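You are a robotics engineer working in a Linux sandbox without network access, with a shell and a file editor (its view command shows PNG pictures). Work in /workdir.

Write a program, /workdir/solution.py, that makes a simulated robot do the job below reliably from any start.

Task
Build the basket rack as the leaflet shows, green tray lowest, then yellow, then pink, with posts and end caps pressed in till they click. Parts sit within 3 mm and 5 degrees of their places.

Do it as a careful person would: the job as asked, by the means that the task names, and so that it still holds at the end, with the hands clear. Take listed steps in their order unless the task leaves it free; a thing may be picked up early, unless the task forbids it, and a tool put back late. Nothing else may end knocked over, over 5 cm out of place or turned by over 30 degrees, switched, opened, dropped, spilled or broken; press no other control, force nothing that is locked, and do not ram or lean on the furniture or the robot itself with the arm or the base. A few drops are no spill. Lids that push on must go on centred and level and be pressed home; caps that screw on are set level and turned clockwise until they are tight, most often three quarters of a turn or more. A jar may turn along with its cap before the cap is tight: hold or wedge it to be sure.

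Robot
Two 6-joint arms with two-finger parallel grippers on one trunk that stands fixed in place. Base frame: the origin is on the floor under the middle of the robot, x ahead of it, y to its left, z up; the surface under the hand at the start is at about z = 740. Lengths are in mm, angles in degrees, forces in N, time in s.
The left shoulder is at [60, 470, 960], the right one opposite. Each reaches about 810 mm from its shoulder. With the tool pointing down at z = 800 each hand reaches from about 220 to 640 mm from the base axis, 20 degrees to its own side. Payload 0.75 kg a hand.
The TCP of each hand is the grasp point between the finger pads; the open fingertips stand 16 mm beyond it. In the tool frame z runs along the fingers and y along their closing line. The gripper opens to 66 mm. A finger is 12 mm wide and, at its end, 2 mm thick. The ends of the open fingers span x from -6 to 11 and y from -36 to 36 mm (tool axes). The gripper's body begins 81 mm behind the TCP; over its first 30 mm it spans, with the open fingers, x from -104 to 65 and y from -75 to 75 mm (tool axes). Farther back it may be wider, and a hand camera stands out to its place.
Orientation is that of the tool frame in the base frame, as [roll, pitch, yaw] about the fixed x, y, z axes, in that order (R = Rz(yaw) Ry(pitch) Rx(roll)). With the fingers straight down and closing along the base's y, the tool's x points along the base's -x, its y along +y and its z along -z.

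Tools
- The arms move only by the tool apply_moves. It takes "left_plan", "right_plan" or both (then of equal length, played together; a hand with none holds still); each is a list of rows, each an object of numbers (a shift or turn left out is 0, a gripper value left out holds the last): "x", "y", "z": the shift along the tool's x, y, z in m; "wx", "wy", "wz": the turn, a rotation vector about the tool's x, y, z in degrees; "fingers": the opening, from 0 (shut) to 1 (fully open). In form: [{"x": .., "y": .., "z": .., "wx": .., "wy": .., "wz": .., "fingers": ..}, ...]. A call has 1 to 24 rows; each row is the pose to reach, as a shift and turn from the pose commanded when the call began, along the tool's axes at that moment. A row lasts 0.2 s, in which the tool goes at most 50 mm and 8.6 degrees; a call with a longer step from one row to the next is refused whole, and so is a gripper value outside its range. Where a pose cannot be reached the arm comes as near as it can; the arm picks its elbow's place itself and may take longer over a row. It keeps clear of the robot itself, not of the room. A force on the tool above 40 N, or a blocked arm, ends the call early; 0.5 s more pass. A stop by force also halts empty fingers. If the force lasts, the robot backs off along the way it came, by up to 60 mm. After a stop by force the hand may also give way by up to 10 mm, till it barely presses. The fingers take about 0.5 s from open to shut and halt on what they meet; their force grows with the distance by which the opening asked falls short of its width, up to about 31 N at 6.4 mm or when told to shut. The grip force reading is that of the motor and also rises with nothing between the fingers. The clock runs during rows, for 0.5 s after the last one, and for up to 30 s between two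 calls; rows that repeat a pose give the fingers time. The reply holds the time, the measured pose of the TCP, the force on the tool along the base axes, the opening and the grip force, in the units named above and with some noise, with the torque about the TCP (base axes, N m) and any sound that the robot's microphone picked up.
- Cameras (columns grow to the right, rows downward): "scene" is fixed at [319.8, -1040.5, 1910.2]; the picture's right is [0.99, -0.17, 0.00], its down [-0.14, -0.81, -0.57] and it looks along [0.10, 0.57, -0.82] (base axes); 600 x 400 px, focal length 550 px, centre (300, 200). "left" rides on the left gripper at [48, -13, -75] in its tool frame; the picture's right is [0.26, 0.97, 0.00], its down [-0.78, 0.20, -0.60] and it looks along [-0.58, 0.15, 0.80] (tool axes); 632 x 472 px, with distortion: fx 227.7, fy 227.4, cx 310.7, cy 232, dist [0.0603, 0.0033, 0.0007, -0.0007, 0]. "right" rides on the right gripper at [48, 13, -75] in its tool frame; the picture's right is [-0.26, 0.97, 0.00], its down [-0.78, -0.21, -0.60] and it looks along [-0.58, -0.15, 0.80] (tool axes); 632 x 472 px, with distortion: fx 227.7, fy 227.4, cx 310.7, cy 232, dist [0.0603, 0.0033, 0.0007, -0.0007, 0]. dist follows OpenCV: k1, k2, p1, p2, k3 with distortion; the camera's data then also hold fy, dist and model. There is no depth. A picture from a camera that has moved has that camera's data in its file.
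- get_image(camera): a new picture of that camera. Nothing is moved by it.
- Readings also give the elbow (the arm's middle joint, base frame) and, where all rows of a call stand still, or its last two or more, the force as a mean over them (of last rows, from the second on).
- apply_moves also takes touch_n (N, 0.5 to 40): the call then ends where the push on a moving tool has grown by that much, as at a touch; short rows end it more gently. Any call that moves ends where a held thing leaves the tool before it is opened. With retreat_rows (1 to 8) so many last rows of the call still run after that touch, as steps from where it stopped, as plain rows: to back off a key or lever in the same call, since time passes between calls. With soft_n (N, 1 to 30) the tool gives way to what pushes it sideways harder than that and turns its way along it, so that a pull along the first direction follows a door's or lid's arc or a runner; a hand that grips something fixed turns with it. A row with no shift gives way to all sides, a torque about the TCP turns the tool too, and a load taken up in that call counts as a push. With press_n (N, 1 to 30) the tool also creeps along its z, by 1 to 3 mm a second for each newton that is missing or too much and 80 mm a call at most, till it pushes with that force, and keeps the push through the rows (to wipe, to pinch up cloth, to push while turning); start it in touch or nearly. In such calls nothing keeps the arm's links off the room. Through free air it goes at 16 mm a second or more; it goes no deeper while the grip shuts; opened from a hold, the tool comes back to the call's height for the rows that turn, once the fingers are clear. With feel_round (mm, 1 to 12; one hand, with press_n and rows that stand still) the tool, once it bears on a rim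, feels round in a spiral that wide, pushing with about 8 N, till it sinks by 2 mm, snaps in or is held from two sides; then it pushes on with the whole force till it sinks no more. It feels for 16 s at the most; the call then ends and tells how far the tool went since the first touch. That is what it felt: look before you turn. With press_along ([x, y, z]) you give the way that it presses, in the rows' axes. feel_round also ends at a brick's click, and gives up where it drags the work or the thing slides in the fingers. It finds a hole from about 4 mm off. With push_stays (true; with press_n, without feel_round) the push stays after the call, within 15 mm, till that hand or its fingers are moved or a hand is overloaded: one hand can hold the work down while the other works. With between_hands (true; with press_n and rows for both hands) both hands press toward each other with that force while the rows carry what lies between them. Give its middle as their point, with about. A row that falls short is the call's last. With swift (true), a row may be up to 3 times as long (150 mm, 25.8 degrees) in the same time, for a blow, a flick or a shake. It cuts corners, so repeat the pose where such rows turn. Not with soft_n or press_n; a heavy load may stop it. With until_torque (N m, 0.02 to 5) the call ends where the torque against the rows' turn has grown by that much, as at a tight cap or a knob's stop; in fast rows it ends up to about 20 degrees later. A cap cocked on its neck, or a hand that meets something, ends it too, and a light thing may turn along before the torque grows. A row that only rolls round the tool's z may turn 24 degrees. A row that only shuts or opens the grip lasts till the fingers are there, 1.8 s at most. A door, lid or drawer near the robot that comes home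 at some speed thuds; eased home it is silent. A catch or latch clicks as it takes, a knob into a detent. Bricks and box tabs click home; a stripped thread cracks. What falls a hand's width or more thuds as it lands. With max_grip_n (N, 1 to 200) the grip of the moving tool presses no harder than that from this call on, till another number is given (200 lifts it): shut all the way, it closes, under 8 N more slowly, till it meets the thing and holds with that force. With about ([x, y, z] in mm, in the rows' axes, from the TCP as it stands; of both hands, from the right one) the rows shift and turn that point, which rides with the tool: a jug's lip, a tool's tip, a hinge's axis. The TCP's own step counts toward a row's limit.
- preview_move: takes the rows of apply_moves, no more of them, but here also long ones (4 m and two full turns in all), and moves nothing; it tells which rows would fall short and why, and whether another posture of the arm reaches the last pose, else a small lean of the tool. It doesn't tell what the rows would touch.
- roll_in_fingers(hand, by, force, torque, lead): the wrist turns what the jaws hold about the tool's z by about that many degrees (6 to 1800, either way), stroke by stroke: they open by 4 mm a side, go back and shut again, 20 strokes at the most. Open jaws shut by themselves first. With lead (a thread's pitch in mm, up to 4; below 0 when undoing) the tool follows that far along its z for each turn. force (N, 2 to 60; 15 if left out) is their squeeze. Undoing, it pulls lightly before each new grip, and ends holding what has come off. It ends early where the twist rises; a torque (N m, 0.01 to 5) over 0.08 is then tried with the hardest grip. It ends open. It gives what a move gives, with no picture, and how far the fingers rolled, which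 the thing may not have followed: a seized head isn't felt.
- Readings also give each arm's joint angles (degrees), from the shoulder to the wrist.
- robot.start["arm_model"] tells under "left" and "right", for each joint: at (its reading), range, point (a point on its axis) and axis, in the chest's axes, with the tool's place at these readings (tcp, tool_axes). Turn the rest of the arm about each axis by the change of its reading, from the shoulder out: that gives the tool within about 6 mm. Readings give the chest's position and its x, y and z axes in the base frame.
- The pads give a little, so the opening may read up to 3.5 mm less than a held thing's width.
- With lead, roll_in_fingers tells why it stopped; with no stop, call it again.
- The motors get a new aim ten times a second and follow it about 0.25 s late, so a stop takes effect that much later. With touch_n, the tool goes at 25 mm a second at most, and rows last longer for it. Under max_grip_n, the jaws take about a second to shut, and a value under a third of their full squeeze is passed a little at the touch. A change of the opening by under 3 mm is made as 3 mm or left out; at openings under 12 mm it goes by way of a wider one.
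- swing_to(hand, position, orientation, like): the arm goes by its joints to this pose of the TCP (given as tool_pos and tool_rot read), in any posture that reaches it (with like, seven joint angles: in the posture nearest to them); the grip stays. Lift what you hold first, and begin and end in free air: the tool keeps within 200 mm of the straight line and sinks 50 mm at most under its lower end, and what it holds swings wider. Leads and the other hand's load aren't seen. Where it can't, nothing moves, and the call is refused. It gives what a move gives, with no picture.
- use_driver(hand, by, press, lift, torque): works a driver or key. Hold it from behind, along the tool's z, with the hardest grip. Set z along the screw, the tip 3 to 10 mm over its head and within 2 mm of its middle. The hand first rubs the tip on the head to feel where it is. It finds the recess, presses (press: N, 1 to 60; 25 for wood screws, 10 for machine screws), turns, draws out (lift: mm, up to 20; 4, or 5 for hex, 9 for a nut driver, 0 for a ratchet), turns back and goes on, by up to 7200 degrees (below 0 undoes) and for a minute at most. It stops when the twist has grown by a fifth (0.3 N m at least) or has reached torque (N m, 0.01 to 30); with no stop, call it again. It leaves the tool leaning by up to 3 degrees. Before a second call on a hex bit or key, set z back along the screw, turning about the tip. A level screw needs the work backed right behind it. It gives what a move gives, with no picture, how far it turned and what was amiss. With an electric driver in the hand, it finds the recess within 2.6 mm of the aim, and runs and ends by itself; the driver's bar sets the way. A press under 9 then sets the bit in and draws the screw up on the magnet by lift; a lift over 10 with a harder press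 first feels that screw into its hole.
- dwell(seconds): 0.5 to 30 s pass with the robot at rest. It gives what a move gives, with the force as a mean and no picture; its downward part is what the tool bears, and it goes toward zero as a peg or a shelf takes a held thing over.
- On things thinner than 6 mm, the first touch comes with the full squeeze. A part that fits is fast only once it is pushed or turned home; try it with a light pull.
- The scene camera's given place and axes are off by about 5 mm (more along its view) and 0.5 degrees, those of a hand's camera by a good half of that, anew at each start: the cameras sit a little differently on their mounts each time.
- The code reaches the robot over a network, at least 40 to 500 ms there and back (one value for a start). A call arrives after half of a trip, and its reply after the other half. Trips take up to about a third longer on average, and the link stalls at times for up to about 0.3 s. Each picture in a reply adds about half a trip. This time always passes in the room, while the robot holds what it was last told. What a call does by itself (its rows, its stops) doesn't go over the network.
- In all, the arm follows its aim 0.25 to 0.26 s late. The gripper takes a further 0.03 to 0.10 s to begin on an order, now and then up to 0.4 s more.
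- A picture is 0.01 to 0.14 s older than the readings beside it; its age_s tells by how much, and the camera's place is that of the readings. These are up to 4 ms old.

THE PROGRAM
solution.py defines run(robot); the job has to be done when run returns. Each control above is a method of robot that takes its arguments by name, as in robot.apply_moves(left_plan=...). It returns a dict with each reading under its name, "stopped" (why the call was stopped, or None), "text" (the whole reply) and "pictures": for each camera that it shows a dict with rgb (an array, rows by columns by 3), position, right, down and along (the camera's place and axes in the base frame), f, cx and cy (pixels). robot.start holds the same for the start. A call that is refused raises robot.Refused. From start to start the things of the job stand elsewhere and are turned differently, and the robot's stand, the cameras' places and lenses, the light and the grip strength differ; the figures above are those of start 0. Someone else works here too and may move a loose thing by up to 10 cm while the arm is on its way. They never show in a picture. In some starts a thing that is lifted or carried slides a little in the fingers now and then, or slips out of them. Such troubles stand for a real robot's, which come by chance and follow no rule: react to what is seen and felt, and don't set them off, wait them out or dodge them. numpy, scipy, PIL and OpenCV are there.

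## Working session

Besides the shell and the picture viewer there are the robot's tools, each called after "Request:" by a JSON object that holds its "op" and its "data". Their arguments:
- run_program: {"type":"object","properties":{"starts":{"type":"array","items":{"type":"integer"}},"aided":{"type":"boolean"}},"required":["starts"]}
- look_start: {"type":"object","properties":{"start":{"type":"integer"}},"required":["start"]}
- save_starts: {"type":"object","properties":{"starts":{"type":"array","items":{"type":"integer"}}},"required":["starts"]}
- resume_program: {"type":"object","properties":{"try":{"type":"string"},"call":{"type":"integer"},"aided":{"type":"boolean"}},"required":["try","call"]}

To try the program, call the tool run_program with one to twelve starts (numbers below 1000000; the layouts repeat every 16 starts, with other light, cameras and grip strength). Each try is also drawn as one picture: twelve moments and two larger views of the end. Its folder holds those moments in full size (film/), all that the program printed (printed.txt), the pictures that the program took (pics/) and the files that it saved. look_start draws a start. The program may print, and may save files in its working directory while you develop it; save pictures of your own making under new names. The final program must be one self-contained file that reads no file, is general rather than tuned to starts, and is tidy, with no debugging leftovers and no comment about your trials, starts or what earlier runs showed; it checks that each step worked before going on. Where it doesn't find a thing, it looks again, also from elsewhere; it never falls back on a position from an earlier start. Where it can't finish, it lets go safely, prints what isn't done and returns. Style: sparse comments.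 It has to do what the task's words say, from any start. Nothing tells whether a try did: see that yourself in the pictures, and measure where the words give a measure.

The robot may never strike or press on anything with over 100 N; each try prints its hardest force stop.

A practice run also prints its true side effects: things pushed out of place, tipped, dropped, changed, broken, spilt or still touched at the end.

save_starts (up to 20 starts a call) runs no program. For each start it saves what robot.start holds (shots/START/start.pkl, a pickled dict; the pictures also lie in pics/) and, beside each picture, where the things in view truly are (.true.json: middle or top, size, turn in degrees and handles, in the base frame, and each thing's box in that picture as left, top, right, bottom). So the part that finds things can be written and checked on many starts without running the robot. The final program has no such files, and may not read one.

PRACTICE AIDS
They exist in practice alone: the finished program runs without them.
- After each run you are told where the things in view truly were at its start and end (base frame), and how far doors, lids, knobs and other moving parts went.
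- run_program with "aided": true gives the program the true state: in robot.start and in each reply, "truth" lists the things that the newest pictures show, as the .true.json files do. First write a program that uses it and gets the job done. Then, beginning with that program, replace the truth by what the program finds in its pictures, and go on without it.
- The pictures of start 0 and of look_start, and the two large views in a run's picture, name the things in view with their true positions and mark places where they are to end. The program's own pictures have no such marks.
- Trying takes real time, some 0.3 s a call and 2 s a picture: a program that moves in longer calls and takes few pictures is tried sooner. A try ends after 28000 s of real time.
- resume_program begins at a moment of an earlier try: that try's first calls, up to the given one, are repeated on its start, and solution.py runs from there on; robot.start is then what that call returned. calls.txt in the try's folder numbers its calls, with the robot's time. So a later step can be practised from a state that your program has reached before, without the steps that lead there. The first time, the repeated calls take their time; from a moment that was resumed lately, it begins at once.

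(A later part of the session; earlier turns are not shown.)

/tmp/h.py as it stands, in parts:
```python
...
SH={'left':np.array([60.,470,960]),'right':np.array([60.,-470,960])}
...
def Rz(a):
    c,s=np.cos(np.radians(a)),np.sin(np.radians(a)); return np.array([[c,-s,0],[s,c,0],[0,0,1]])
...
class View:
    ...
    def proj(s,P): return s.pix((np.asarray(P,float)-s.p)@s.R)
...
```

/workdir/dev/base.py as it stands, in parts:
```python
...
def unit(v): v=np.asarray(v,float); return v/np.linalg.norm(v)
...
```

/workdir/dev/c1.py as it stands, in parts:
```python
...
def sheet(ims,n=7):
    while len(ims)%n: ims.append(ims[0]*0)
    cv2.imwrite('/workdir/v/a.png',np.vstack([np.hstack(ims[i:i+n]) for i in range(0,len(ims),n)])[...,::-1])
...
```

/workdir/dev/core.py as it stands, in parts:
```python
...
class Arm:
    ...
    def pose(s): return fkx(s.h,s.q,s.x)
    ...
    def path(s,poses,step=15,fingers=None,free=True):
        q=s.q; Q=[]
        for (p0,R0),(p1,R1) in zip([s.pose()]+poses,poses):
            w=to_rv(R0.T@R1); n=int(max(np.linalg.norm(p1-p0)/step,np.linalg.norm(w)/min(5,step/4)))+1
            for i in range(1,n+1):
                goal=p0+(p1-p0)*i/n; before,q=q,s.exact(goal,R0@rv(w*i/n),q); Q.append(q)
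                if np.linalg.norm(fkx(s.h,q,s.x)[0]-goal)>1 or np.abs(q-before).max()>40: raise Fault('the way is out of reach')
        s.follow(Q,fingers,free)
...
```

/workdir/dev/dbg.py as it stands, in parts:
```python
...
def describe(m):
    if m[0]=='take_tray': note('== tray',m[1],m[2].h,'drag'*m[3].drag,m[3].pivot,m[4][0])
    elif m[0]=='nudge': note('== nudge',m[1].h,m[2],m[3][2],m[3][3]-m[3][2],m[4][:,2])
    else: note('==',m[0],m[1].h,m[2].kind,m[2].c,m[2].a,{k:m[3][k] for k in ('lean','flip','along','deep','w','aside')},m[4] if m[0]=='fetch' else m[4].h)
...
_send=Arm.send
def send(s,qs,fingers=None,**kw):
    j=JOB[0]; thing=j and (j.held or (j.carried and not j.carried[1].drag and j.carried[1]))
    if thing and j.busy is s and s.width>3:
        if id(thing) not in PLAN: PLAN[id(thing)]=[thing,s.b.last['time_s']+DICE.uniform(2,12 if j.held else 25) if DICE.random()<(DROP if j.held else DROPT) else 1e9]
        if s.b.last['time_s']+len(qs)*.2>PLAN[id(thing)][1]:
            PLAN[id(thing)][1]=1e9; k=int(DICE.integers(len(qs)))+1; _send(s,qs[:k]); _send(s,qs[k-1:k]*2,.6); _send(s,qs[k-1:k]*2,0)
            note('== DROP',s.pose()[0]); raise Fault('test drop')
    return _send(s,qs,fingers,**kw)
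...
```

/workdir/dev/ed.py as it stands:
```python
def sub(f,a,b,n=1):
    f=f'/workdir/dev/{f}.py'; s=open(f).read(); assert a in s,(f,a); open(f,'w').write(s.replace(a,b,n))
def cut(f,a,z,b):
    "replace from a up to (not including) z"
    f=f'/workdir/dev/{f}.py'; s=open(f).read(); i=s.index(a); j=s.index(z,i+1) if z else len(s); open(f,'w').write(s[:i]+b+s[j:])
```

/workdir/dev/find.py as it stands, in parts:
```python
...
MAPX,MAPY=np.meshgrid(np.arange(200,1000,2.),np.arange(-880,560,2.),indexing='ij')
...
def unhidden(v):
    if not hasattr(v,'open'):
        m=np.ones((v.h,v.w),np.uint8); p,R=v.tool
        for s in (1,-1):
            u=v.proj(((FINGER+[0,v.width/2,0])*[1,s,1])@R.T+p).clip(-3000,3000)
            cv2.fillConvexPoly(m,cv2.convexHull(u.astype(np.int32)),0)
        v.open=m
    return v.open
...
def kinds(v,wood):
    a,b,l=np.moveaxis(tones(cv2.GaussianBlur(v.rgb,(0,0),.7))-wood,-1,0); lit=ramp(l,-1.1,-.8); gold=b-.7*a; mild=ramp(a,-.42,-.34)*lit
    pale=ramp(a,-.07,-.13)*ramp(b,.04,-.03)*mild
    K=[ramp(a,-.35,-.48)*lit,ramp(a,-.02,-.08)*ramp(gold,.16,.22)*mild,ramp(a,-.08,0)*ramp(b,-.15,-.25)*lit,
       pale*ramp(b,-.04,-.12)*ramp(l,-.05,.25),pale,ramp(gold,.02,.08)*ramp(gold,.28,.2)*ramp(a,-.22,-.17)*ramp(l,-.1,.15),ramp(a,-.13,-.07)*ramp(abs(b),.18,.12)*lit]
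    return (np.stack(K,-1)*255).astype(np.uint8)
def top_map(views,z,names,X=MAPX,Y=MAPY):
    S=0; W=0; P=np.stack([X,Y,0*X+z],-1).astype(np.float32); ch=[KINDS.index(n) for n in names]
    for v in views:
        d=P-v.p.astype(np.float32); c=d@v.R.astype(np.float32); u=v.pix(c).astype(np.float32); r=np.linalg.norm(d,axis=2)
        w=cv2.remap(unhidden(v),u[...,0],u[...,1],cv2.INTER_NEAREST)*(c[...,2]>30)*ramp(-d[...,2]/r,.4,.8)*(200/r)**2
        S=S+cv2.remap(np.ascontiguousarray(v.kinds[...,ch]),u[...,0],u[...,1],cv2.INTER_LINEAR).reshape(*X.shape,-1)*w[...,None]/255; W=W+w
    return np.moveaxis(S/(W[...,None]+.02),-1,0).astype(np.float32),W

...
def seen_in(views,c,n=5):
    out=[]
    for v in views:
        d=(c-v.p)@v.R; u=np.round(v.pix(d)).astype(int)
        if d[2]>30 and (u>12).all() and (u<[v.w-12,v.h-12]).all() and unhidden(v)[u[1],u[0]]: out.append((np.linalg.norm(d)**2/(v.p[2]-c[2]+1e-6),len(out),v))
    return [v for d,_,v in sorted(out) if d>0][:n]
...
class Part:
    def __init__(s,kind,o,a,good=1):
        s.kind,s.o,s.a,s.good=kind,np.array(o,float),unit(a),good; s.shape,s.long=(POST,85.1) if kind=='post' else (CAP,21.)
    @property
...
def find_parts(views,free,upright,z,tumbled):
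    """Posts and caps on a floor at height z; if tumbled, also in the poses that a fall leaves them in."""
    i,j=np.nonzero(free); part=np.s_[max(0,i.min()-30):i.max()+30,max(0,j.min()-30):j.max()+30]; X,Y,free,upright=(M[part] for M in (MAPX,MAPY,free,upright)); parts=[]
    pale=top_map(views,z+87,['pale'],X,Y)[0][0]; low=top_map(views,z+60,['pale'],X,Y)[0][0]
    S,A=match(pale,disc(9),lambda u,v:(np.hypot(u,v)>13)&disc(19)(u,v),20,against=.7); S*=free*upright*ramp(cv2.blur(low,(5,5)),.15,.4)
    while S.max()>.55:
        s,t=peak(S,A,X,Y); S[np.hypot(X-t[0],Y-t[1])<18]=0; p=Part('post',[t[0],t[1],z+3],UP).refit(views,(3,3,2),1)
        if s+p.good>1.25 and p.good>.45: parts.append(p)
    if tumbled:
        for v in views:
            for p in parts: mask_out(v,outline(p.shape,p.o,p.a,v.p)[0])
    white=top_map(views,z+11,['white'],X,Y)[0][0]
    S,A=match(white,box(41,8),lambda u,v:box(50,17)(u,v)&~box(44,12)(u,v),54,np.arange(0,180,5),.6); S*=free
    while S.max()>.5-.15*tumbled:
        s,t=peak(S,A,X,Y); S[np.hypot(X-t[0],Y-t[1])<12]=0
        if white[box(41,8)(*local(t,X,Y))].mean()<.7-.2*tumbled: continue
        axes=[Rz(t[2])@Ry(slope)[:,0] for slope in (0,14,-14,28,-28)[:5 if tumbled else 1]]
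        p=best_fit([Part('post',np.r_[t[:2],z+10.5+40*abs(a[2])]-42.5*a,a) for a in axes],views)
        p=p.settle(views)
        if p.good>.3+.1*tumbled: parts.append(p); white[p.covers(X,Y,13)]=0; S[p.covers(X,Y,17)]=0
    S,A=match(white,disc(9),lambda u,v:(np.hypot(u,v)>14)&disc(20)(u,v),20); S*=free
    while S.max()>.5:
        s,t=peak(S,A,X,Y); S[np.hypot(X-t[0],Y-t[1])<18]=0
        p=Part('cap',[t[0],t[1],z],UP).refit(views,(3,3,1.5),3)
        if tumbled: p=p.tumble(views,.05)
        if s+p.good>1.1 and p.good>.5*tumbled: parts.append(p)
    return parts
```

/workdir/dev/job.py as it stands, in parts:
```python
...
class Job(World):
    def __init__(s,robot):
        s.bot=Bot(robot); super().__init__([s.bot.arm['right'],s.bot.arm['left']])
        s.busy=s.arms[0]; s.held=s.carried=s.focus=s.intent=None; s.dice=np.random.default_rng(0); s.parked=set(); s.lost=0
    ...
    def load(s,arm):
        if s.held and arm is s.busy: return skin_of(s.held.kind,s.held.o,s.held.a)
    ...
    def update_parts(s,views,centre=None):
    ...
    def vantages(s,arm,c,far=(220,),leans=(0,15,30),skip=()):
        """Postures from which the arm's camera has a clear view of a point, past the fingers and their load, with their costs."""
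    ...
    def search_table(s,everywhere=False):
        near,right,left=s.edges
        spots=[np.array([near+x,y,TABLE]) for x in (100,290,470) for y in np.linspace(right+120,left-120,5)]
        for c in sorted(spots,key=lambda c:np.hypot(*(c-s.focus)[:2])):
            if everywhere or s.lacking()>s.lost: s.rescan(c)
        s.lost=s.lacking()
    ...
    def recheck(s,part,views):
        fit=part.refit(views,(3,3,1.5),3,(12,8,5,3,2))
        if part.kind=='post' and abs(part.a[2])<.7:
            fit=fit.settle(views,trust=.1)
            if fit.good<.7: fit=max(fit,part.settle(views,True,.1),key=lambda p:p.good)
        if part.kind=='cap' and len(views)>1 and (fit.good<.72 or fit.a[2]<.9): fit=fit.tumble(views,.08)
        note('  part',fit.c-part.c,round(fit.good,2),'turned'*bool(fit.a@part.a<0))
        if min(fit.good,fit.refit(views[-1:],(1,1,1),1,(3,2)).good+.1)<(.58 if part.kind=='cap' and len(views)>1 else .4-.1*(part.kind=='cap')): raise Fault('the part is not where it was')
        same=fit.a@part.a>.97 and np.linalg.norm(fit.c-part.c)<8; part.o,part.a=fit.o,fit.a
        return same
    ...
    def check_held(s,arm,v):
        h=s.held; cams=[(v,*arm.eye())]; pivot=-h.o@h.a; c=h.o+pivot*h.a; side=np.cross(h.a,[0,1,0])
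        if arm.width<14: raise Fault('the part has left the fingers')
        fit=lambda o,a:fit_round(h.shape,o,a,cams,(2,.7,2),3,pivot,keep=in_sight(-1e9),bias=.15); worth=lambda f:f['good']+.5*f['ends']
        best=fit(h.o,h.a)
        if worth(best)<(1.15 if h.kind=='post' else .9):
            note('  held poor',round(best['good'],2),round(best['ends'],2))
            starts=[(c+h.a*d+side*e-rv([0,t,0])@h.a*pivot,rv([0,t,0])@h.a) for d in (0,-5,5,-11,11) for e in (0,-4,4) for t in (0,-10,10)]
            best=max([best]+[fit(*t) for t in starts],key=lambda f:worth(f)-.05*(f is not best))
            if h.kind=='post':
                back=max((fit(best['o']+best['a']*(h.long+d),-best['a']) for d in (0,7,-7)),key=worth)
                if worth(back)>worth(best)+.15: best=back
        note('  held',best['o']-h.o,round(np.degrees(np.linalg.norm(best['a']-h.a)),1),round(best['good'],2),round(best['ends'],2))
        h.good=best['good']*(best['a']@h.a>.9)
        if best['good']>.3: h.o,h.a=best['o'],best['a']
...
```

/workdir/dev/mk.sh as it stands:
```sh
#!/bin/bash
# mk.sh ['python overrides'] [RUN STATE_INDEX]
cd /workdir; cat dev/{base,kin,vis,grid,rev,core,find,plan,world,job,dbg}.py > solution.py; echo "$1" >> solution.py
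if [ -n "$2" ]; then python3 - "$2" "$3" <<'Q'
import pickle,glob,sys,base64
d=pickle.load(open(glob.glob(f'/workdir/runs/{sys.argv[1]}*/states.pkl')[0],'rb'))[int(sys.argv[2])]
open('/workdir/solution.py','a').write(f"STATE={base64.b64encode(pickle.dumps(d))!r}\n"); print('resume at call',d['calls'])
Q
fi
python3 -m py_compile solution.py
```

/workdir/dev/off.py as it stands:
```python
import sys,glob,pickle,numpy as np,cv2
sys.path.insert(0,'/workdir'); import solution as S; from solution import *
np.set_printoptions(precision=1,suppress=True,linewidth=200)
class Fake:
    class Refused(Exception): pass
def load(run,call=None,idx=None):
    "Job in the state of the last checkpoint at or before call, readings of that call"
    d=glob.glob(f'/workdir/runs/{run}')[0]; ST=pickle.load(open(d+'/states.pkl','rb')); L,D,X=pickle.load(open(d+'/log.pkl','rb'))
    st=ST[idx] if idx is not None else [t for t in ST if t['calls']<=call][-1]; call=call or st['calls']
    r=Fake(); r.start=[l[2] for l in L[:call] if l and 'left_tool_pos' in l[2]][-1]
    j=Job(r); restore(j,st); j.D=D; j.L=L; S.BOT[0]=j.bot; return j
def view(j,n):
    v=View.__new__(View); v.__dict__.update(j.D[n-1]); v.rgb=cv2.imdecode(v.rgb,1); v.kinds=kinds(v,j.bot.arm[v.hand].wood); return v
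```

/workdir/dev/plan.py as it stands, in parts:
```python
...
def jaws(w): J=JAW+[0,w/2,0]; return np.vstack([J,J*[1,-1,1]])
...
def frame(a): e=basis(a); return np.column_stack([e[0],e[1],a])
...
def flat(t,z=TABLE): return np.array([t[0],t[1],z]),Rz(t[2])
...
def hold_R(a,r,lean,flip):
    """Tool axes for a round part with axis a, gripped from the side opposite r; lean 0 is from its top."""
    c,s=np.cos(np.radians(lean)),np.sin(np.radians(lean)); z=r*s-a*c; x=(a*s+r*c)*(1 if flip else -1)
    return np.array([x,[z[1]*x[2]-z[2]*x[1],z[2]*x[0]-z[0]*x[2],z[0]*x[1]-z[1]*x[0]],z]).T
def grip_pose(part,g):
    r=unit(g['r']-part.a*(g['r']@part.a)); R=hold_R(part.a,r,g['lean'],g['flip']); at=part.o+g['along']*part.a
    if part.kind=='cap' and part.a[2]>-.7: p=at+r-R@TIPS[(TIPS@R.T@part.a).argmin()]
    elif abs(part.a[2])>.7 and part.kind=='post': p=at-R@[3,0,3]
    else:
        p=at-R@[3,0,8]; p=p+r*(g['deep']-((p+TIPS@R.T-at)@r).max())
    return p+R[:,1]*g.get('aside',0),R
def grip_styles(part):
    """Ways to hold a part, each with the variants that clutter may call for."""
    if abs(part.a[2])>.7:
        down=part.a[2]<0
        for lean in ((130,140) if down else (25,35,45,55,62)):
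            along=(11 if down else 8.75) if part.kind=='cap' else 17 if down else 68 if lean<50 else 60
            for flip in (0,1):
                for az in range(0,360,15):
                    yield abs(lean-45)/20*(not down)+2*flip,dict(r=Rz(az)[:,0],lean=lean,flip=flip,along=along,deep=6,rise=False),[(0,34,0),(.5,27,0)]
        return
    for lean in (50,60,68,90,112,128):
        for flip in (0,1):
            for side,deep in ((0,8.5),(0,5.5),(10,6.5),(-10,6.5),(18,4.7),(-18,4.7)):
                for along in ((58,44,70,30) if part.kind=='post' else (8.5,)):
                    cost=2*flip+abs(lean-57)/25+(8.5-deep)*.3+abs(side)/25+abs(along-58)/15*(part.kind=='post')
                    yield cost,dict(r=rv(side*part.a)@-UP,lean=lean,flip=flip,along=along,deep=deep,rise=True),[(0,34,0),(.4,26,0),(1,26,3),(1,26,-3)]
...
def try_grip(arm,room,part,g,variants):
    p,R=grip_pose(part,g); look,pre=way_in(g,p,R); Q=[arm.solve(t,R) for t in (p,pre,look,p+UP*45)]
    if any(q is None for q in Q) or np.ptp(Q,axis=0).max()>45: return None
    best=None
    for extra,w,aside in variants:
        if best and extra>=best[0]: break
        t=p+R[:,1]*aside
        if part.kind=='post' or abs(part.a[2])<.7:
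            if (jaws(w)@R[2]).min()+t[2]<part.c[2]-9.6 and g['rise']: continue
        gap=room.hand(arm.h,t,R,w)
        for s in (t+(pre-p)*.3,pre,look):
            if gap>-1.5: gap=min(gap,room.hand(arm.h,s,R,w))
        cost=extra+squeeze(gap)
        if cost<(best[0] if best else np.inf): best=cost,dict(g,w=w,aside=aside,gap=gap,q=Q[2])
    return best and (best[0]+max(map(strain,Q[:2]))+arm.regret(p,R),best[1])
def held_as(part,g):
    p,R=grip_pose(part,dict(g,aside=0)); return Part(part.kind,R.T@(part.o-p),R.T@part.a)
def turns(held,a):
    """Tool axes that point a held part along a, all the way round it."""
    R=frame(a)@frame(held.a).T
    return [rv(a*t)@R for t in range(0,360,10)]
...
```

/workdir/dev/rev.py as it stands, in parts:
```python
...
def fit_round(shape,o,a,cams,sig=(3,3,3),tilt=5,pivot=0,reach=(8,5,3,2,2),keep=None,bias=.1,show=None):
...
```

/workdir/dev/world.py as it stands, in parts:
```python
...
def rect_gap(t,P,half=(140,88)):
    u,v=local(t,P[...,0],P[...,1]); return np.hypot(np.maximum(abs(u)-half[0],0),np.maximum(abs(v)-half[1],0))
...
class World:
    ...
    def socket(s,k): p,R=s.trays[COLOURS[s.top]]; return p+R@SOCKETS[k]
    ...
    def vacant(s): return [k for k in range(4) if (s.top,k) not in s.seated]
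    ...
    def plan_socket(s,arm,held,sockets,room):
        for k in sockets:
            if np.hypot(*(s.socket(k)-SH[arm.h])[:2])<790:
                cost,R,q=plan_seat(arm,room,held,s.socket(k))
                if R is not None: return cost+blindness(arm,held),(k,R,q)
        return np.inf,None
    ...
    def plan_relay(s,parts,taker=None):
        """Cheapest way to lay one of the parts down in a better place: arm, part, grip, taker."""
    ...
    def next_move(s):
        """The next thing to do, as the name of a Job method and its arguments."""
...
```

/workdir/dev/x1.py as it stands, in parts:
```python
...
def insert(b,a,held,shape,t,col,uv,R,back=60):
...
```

```bash
cd /workdir
cat > /tmp/a.py <<'E'
import sys,time; sys.path.insert(0,'dev')
from c1 import *
for r in (12,13,14,0):
    j=load(f'029_start{r}',idx=-1); print(r,[p for p in j.loose if p.kind==j.kind],j.vacant(),j.leaflet)
E
python3 /tmp/a.py; F='s/\{.lean.: ([0-9]+), .flip.: ([0-9]), .along.: ([0-9.]+).*\}/L\1 f\2 a\3/'; for r in 12 14 13; do echo "# $r";  grep -E -A1 "== DROP" <(grep -E "==" runs/029_start$r/notes.txt) | grep -v '^--' | sed -E "$F; s/([0-9]{2,})\.[0-9]+/\1/g" | cut -c1-90; done; echo '# 0'; awk -F/ '$1>165 && $1<215 || $1>570' runs/029_start0/notes.txt | grep -E "==|FAULT|part " | sed -E "$F; s/([0-9]{2,})\.[0-9]+/\1/g" | cut -c1-90 | grep -v "test drop"
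```

```text
12 [] [1] [ 700. -180.    6.]
13 [cap[ 785 -351  752][-0.8, -0.6, -0.02]:1.00] [1, 3] [748. -32.   2.]
14 [] [1] [ 760. -152.    6.]
0 [cap[564 -98 979][0.56, -0.83, 0.05]:1.00] [1, 3] [ 740. -280.   12.]
# 12
90/28 == DROP [598 93 847]
204/76 == fetch right post [362 -197 750] [0.9 0.4 0.] L68 f0 a70 2
253/85 == DROP [595 -243 896]
261/88 == fetch right post [353 -334 785] [-0. -0. 1.] L45 f0 a68 0
348/106 == DROP [453 -195 881]
356/109 == fetch right post [459 -202 821.] [-0. 0. 1.] L45 f0 a68 1
377/114 == DROP [458 -202 861]
399/120 == tray yellow left [134 -0. 44] [532 -78 882]
511/146 == DROP [464 26 978]
527/152 == fetch left post [307 110 750] [-0.2 -1. -0.] L60 f0 a58 3
# 14
85/29 == DROP [666 -136 860]
197/77 == fetch right post [463 -278. 749] [0.1 -1. 0.] L60 f0 a58 0
243/87 == DROP [651. 118 859]
266/93 == fetch left post [407 -34 786] [-0. -0. 1.] L45 f0 a68 3
365/119 == DROP [661 -136 971]
390/125 == relay right post [422 -178 749] [-0.9 0.4 0.] L90 f0 a58 left
406/129 == DROP [346 1.6 761]
429/135 == relay right post [421 -137 750] [-1. -0.1 -0.] L90 f0 a58 left
# 13
145/41 == DROP [430 -617. 770]
162/47 == fetch left post [462 9.4 787] [0. -0. 1.] L45 f0 a68 3
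440/114 == DROP [668 128 1058]
448/117 == fetch left cap [676. 122 1009] [-0. -0. 1.] L62 f0 a8.75 2
463/120 == DROP [670. 130 1054]
471/123 == fetch left cap [675 122 1010] [-0. -0. 1.] L62 f1 a8.75 2
517/133 == DROP [618 -162 1075]
614/175 == fetch right cap [540 -408 750] [-0.2 0.1 1.] L55 f0 a8.75 0
635/180 == DROP [627 -172 1070]
643/183 == relay right cap [637 -210 751] [-0. -0. -1.] L140 f0 a11 right
677/191 == DROP [664 -142 1050]
685/194 == fetch right cap [673 -129 1009] [-0.1 -0. 1.] L62 f0 a8.75 0
726/202 == DROP [467 124 1076]
# 0
173/47 == DROP [476. 93 869]
181/51 FAULT no place to lay the part
189/55 FAULT no place to lay the part
213/61 == fetch right post [412 -632. 750] [0.8 0.6 -0.] L60 f0 a58 1
575/165 == DROP [623 -177 1067]
603/177 == fetch right cap [648 -464 749] [-0. 0. 1.] L45 f0 a8.75 0
606/178 part [0.2 0.9 -0.5] 0.46
608/179 part [-1.9 -1.6 2.] 0.7 turned
608/179 == relay right cap [646 -465 751] [0.1 0. -1.] L140 f0 a11 right
610/180 part [1. 1. -0.1] 0.61
612/181 part [0.6 -0.9 -0.7] 0.77
612/181 == relay right cap [648 -465 750] [0.2 -0.3 -0.9] L130 f0 a11 right
615/182 part [-0.2 2.2 -0.1] 0.67
617/183 part [0. -1. -0.7] 0.97
617/183 == relay right cap [648 -463 749] [0.1 0.2 -1.] L140 f0 a11 right
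620/184 part [0.8 -1.8 -0.] 0.77
622/185 part [-0.2 0.7 -0.2] 0.96
622/185 == relay right cap [649. -465. 749] [0.3 -0.1 -1.] L140 f0 a11 right
625/186 part [-0.6 2.2 -0.2] 0.83
627/187 part [0.3 -0.5 -1.] 0.79
632/187 FAULT the fingers did not reach the part
640/190 == fetch right cap [648 -463 749] [0. 0. 1.] L45 f0 a8.75 0
643/191 part [-1.2 -0.5 -0.3] 0.29
643/191 FAULT the part is not where it was
651/194 == relay right cap [648 -464. 751.] [-0. 0. -1.] L140 f0 a11 right
653/195 part [0.1 0.3 0.1] 0.64
655/196 part [0.6 -0.7 -0.8] 0.84
655/196 == relay right cap [649 -464 750] [0.3 -0.3 -0.9] L140 f0 a11 right
658/197 part [1.2 1.2 -0.9] 0.74
660/198 part [0.2 -0.1 -1.2] 0.82
666/198 FAULT the fingers did not reach the part
674/201 == fetch right cap [654 -465 750.] [-0. 0. 1.] L45 f0 a8.75 0
676/202 part [-0.4 1.3 -0.3] 0.44
678/203 part [0.5 -0.7 1.4] 0.63 turned
678/203 == relay left cap [449 159 751] [-0. -0. 1.] L45 f0 a8.75 right
681/204 part [0.8 1.3 -0.1] 0.9
683/205 part [-0. -0.4 -0.4] 0.88
696/208 part [1. -1.3 1.] 0.79
696/208 == fetch right cap [353. -1.3 751] [-0. 0. 1.] L45 f0 a8.75 0
700/209 part [0.2 1.7 -0.1] 0.67
702/210 part [0.4 -0.1 -0.3] 0.67
717/211 == DROP [634. -151 1042]
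725/214 == fetch right cap [640 -150 1011] [-0. -0. 1.] L45 f0 a8.75 0
727/215 part [0. 0.9 -0.7] 0.63
729/216 part [0.9 -0.1 -0.9] 0.67
739/217 == DROP [579 -151 1081]
753/223 == relay right cap [654 -464 751] [0. -0. -1.] L140 f0 a11 right
756/224 part [-0.3 -0.3 0.1] 0.75
758/225 part [1.1 0.5 -1.5] 0.91
758/225 == relay right cap [655 -464 749] [0.3 0.2 -0.9] L140 f0 a11 right
761/226 part [1.4 -2.4 -0.5] 0.79
763/227 part [-1.7 1.5 1.2] 0.65
763/227 == relay right cap [655 -465 750] [0.2 -0.1 -1.] L130 f1 a11 right
765/228 part [-0.6 -1.1 1.] 0.61
767/229 part [0.6 2.1 -0.7] 0.76
767/229 == relay right cap [655 -464 750] [0. -0. -1.] L130 f1 a11 right
770/230 part [-1.6 1.5 -0.5] 0.35
772/231 part [1.4 -2.6 1.] 0.66
787/234 part [-1.5 0.3 -0.4] 0.78
787/234 == fetch right cap [470 -519 750] [-0.2 -1. -0.] L60 f0 a8.5 0
790/235 part [0.2 0.3 -0.3] 0.69
792/236 part [-0.2 0. -1.7] 0.79
802/237 == DROP [610 -205 1078]
810/240 == fetch right cap [611. -236 751] [-1. -0. 0.1] L68 f1 a8.5 0
812/241 part [-0.6 0.1 0.5] 0.64
814/242 part [-0.5 -0. 0.8] 0.66
839/245 == nudge right cap[552 -107 979][0.62, -0.78, 0.03]:0.85 [534 -127 991] [10 18 0.]
842/246 part [-0.7 -0.1 0.8] 0.86
944/289 == fetch right cap [490 -465 750] [0.8 0.6 0.2] L50 f0 a8.5 3
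946/290 part [-1.1 -0.2 -1.1] 0.92
948/291 part [0. -0.1 -0.4] 0.94
958/292 == DROP [436 48 1077]
```

```bash
cd /workdir; cat > /tmp/a.py <<'E'
import sys,time; sys.path.insert(0,'dev')
from c1 import *
j=load('029_start12',idx=-1); c=np.array([553,88,751.]); out=[]
for n in range(29,200):
    v=view(j,n)
    if seen_in([v],c) and np.linalg.norm(v.p-c)<330: out.append(n)
print(out)
ims=[]
for n in out[:8]+out[-6:]:
    v=view(j,n); u=v.proj(c); M=np.array([[1.5,0,100-1.5*u[0]],[0,1.5,100-1.5*u[1]]]); ims.append(cv2.warpAffine(v.rgb,M,(200,200))); cv2.putText(ims[-1],str(n),(4,14),0,.5,(0,255,255))
for n in out[:7]:
    v=view(j,n); u=v.proj(c); M=np.array([[1.5,0,100-1.5*u[0]],[0,1.5,100-1.5*u[1]]]); ims.append(cv2.warpAffine(np.ascontiguousarray(v.kinds[...,[3,4,0]]),M,(200,200)))
sheet(ims)
E
python3 /tmp/a.py; awk -F/ '$1>=90 && $1<125' runs/029_start12/notes.txt | grep -E "rescan|parts" | tr '\n' ';'
```

```text
[30, 31, 32, 33, 44, 102, 103, 155]
99/31 rescan [598.3 93.5 783.7] 3;99/31 parts 7 4;107/34 rescan [530. 28.5 784.2] 3;107/34 parts 7 4;116/37 rescan [710. 28.5 740.] 3;116/37 parts 7 4;
```

View /workdir/v/a.png

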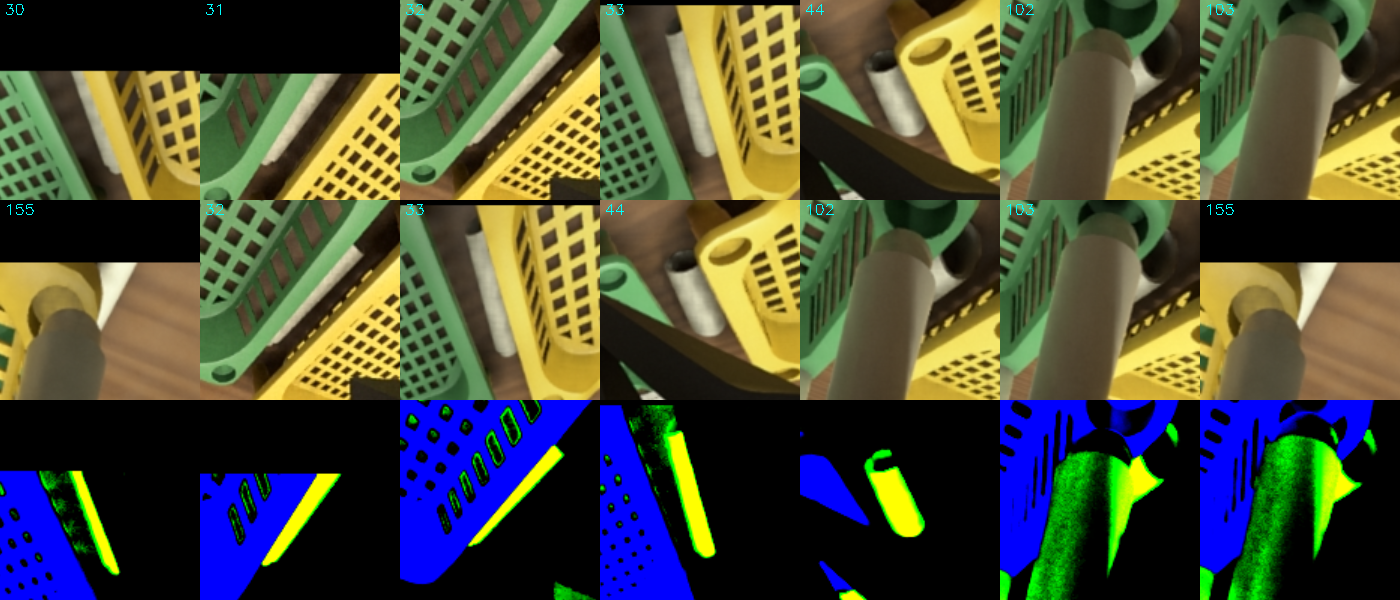

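```bash
cd /workdir; awk -F/ '$1>172 && $1<214' runs/029_start0/notes.txt | grep -E "held|==|in \[|snap" | cut -c1-70|head -12; cat > /tmp/e.py <<'E'
import sys; sys.path.insert(0,'dev')
from ed import *
sub('job',"        for c in sorted(spots,","""        p,R=flat(s.rack); ring=[(-185,0),(185,0),(-85,135),(85,135),(-85,-135),(85,-135),(0,0)]
        spots=[c for c in spots if rect_gap(s.rack,c)>70]+[p+R@[u,v,0] for u,v in ring]
        for c in sorted(spots,""")
sub('find',"def top_map(views,z,names,X=MAPX,Y=MAPY):\n","def top_map(views,z,names,X=MAPX,Y=MAPY,behind_trays=False):\n")
sub('find',"        w=cv2.remap(unhidden(v),","        shown=unhidden(v)*(v.kinds[...,:3].max(2)<128) if behind_trays else unhidden(v)\n        w=cv2.remap(shown,")
sub('find',"white=top_map(views,z+11,['white'],X,Y)[0][0]","white=top_map(views,z+11,['white'],X,Y,tumbled and z==TABLE)[0][0]")
cut('plan',"def grip_pose","    elif abs(part.a[2])>.7",'''def grip_pose(part,g):
    a=UP if part.kind=='cap' and not g['rise'] else part.a
    r=unit(g['r']-a*(g['r']@a)); R=hold_R(a,r,g['lean'],g['flip']); at=part.c+(g['along']-part.long/2)*a
    if part.kind=='cap' and (a is UP or g['deep']<2): p=at+r*g['deep']-R@TIPS[(TIPS@R.T@a).argmin()]
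''')
cut('plan',"    if abs(part.a[2])>.7:\n        down","    for lean in (50,60",'''    up,down=part.a[2]>.7,part.a[2]<-.7; ways=[]
    if part.kind=='cap': ways=[(abs(lean-45)/20+4*(not up and not down),lean,8.75 if up else 5,1 if up else 2) for lean in (25,35,45,55,62)]
    elif up: ways=[(abs(lean-45)/20,lean,68 if lean<50 else 60,0) for lean in (25,35,45,55,62)]
    elif down: ways=[(0,130,17,0),(0,140,17,0)]
    for (cost,lean,along,deep),flip,az in product(ways,(0,1),range(0,360,15)):
        yield cost+2*flip,dict(r=Rz(az)[:,0],lean=lean,flip=flip,along=along,deep=deep,rise=False),[(0,34,0),(.5,27,0)]
    if up or down: return
''')
sub('plan',"for along in ((58,44,70,30) if part.kind=='post' else (8.5,)):","for along in ((58,44,70,30) if part.kind=='post' else (8.75,)):")
sub('plan',"if part.kind=='cap' and (a is UP or g['deep']<2): p=at+r*g['deep']-","if part.kind=='cap': p=at+r*(1 if g['rise'] else g['deep'])-")
sub('plan',"""        if part.kind=='post' or abs(part.a[2])<.7:
            if (jaws(w)@R[2]).min()+t[2]<part.c[2]-9.6 and g['rise']: continue
""","""        if g['rise'] and (jaws(w)@R[2]).min()+t[2]<part.c[2]-9.6: continue
""")
cut('plan',"def held_as","def turns",'''def held_as(part,g):
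    """The part's pose in the tool frame. A cap on its side that is taken like a ball may turn any way in the fingers."""
    p,R=grip_pose(part,dict(g,aside=0)); vague=not g['rise'] and abs(part.a[2])<=.7; a=UP if vague else part.a
    return Part(part.kind,R.T@(part.c-a*part.long/2-p),R.T@a,vague=vague)
''')
sub('find',"def __init__(s,kind,o,a,good=1):\n        s.kind,s.o,s.a,s.good=kind,np.array(o,float),unit(a),good;","def __init__(s,kind,o,a,good=1,vague=False):\n        s.kind,s.o,s.a,s.good,s.vague=kind,np.array(o,float),unit(a),good,vague;")
sub('world',"if np.hypot(*(s.socket(k)-SH[arm.h])[:2])<790:","if not held.vague and np.hypot(*(s.socket(k)-SH[arm.h])[:2])<790:")
sub('job',"        fit=lambda o,a:fit_round(h.shape","        if h.vague: return\n        fit=lambda o,a:fit_round(h.shape")
sub('job',"        same=fit.a@part.a>.97","        if part.kind=='cap' and abs(fit.a[2])>.85: a=UP*np.sign(fit.a[2]); fit=Part('cap',fit.c-a*10.5,a)\n        same=fit.a@part.a>.97")
sub('dbg',"_send(s,qs[k-1:k]*2,.6); _send(s,qs[k-1:k]*2,0)","_send(s,qs[k-1:k]*2,.6); j.held=None; j.focus=s.pose()[0]")
sub('dbg',"j.held=None; j.focus=s.pose()[0]","j.held=None; j.focus=s.pose()[0]; j.carried and _send(s,qs[k-1:k]*2,0)")
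E
python3 /tmp/e.py; dev/mk.sh 'MAXF=10'; cat > /tmp/a.py <<'E'
import sys,time; sys.path.insert(0,'dev')
from c1 import *
S.VERB=1
for r in (13,0):
    j=load(f'029_start{r}',idx=-1); t=time.time(); m=j.next_move(); m and describe(m); print(time.time()-t)
j=load('029_start0',612); m=j.plan_relay([p for p in j.loose if p.a[2]<0]); describe(('relay',*m))
j=load('029_start12',100)
for ns in ((29,30,31),(32,33,34)):
    j.update_parts([view(j,n) for n in ns],np.array([560,90.])); print(j.loose[0])
E
python3 /tmp/a.py | sed 's/^[0-9]*\/0//' | cut -c1-220
```

```text
173/47 == DROP [476. 93.6 869.2]
176/48 held poor 0.56 0.08
176/48 held [-49.2 -0.4 -46.4] 114.5 0.75 0.84
178/49 held [0.1 -0.2 0.] 0.9 0.78 0.88
180/50 held [0.4 -0.1 -0.2] 1.9 0.81 0.74
181/51 held [0.5 -0.1 -0.6] 0.9 0.82 0.76
184/52 held [0.7 -0. -0.8] 0.3 0.81 0.71
186/53 held [-0.1 0. 0.] 0.2 0.8 0.79
188/54 held poor 0.74 0.54
188/54 held [2.2 -0.3 -2.3] 5.4 0.77 0.75
189/55 held [-0.6 -0.1 0.8] 1.0 0.79 0.72
192/56 held poor 0.69 0.58
0.1468358039855957
 == relay right cap [563.5 -97.6 979.4] [0.6 -0.8 0.] {'lean': 45, 'flip': 0, 'along': 5, 'deep': 2, 'w': 34, 'aside': 0} left
0.5665333271026611Traceback (most recent call last):
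  File "/tmp/a.py", line 6, in <module>
    j=load('029_start0',612); m=j.plan_relay([p for p in j.loose if p.a[2]<0]); describe(('relay',*m))
                                                                                         ^^^^^^^^^^^^
TypeError: Value after * must be an iterable, not NoneType
```

```bash
cd /workdir && wc -l dev/*.py solution.py && cat dev/mk.sh && cat /tmp/a.py
```

```text
    34 dev/all.py
    13 dev/base.py
    27 dev/c1.py
    27 dev/cal0.py
    20 dev/caldata.py
   153 dev/core.py
   107 dev/core_old.py
   127 dev/core_old2.py
    60 dev/dbg.py
    11 dev/e1.py
    12 dev/e10.py
     7 dev/e11.py
    20 dev/e12.py
    15 dev/e2.py
    12 dev/e3.py
    18 dev/e4.py
    38 dev/e5.py
    22 dev/e6.py
    54 dev/e7.py
    29 dev/e8.py
    43 dev/e9.py
     5 dev/ed.py
   136 dev/find.py
    13 dev/fitlag.py
  1265 dev/good_024.py
   106 dev/grid.py
   383 dev/job.py
   328 dev/job_old.py
    34 dev/kin.py
    52 dev/lib0.py
    22 dev/mkworld.py
    17 dev/mont.py
     8 dev/mv.py
    13 dev/off.py
   208 dev/plan.py
    15 dev/pv.py
    61 dev/rev.py
     6 dev/t1.py
    27 dev/t2.py
    20 dev/t3.py
    14 dev/t4.py
    34 dev/t5.py
    25 dev/t6.py
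    22 dev/vis.py
   219 dev/world.py
    68 dev/x1.py
    32 dev/x2.py
  1396 solution.py
  5378 total
#!/bin/bash
# mk.sh ['python overrides'] [RUN STATE_INDEX]
cd /workdir; cat dev/{base,kin,vis,grid,rev,core,find,plan,world,job,dbg}.py > solution.py; echo "$1" >> solution.py
if [ -n "$2" ]; then python3 - "$2" "$3" <<'Q'
import pickle,glob,sys,base64
d=pickle.load(open(glob.glob(f'/workdir/runs/{sys.argv[1]}*/states.pkl')[0],'rb'))[int(sys.argv[2])]
open('/workdir/solution.py','a').write(f"STATE={base64.b64encode(pickle.dumps(d))!r}\n"); print('resume at call',d['calls'])
Q
fi
python3 -m py_compile solution.py
import sys,time; sys.path.insert(0,'dev')
from c1 import *
S.VERB=1
for r in (13,0):
    j=load(f'029_start{r}',idx=-1); t=time.time(); m=j.next_move(); m and describe(m); print(time.time()-t)
j=load('029_start0',612); m=j.plan_relay([p for p in j.loose if p.a[2]<0]); describe(('relay',*m))
j=load('029_start12',100)
for ns in ((29,30,31),(32,33,34)):
    j.update_parts([view(j,n) for n in ns],np.array([560,90.])); print(j.loose[0])
```

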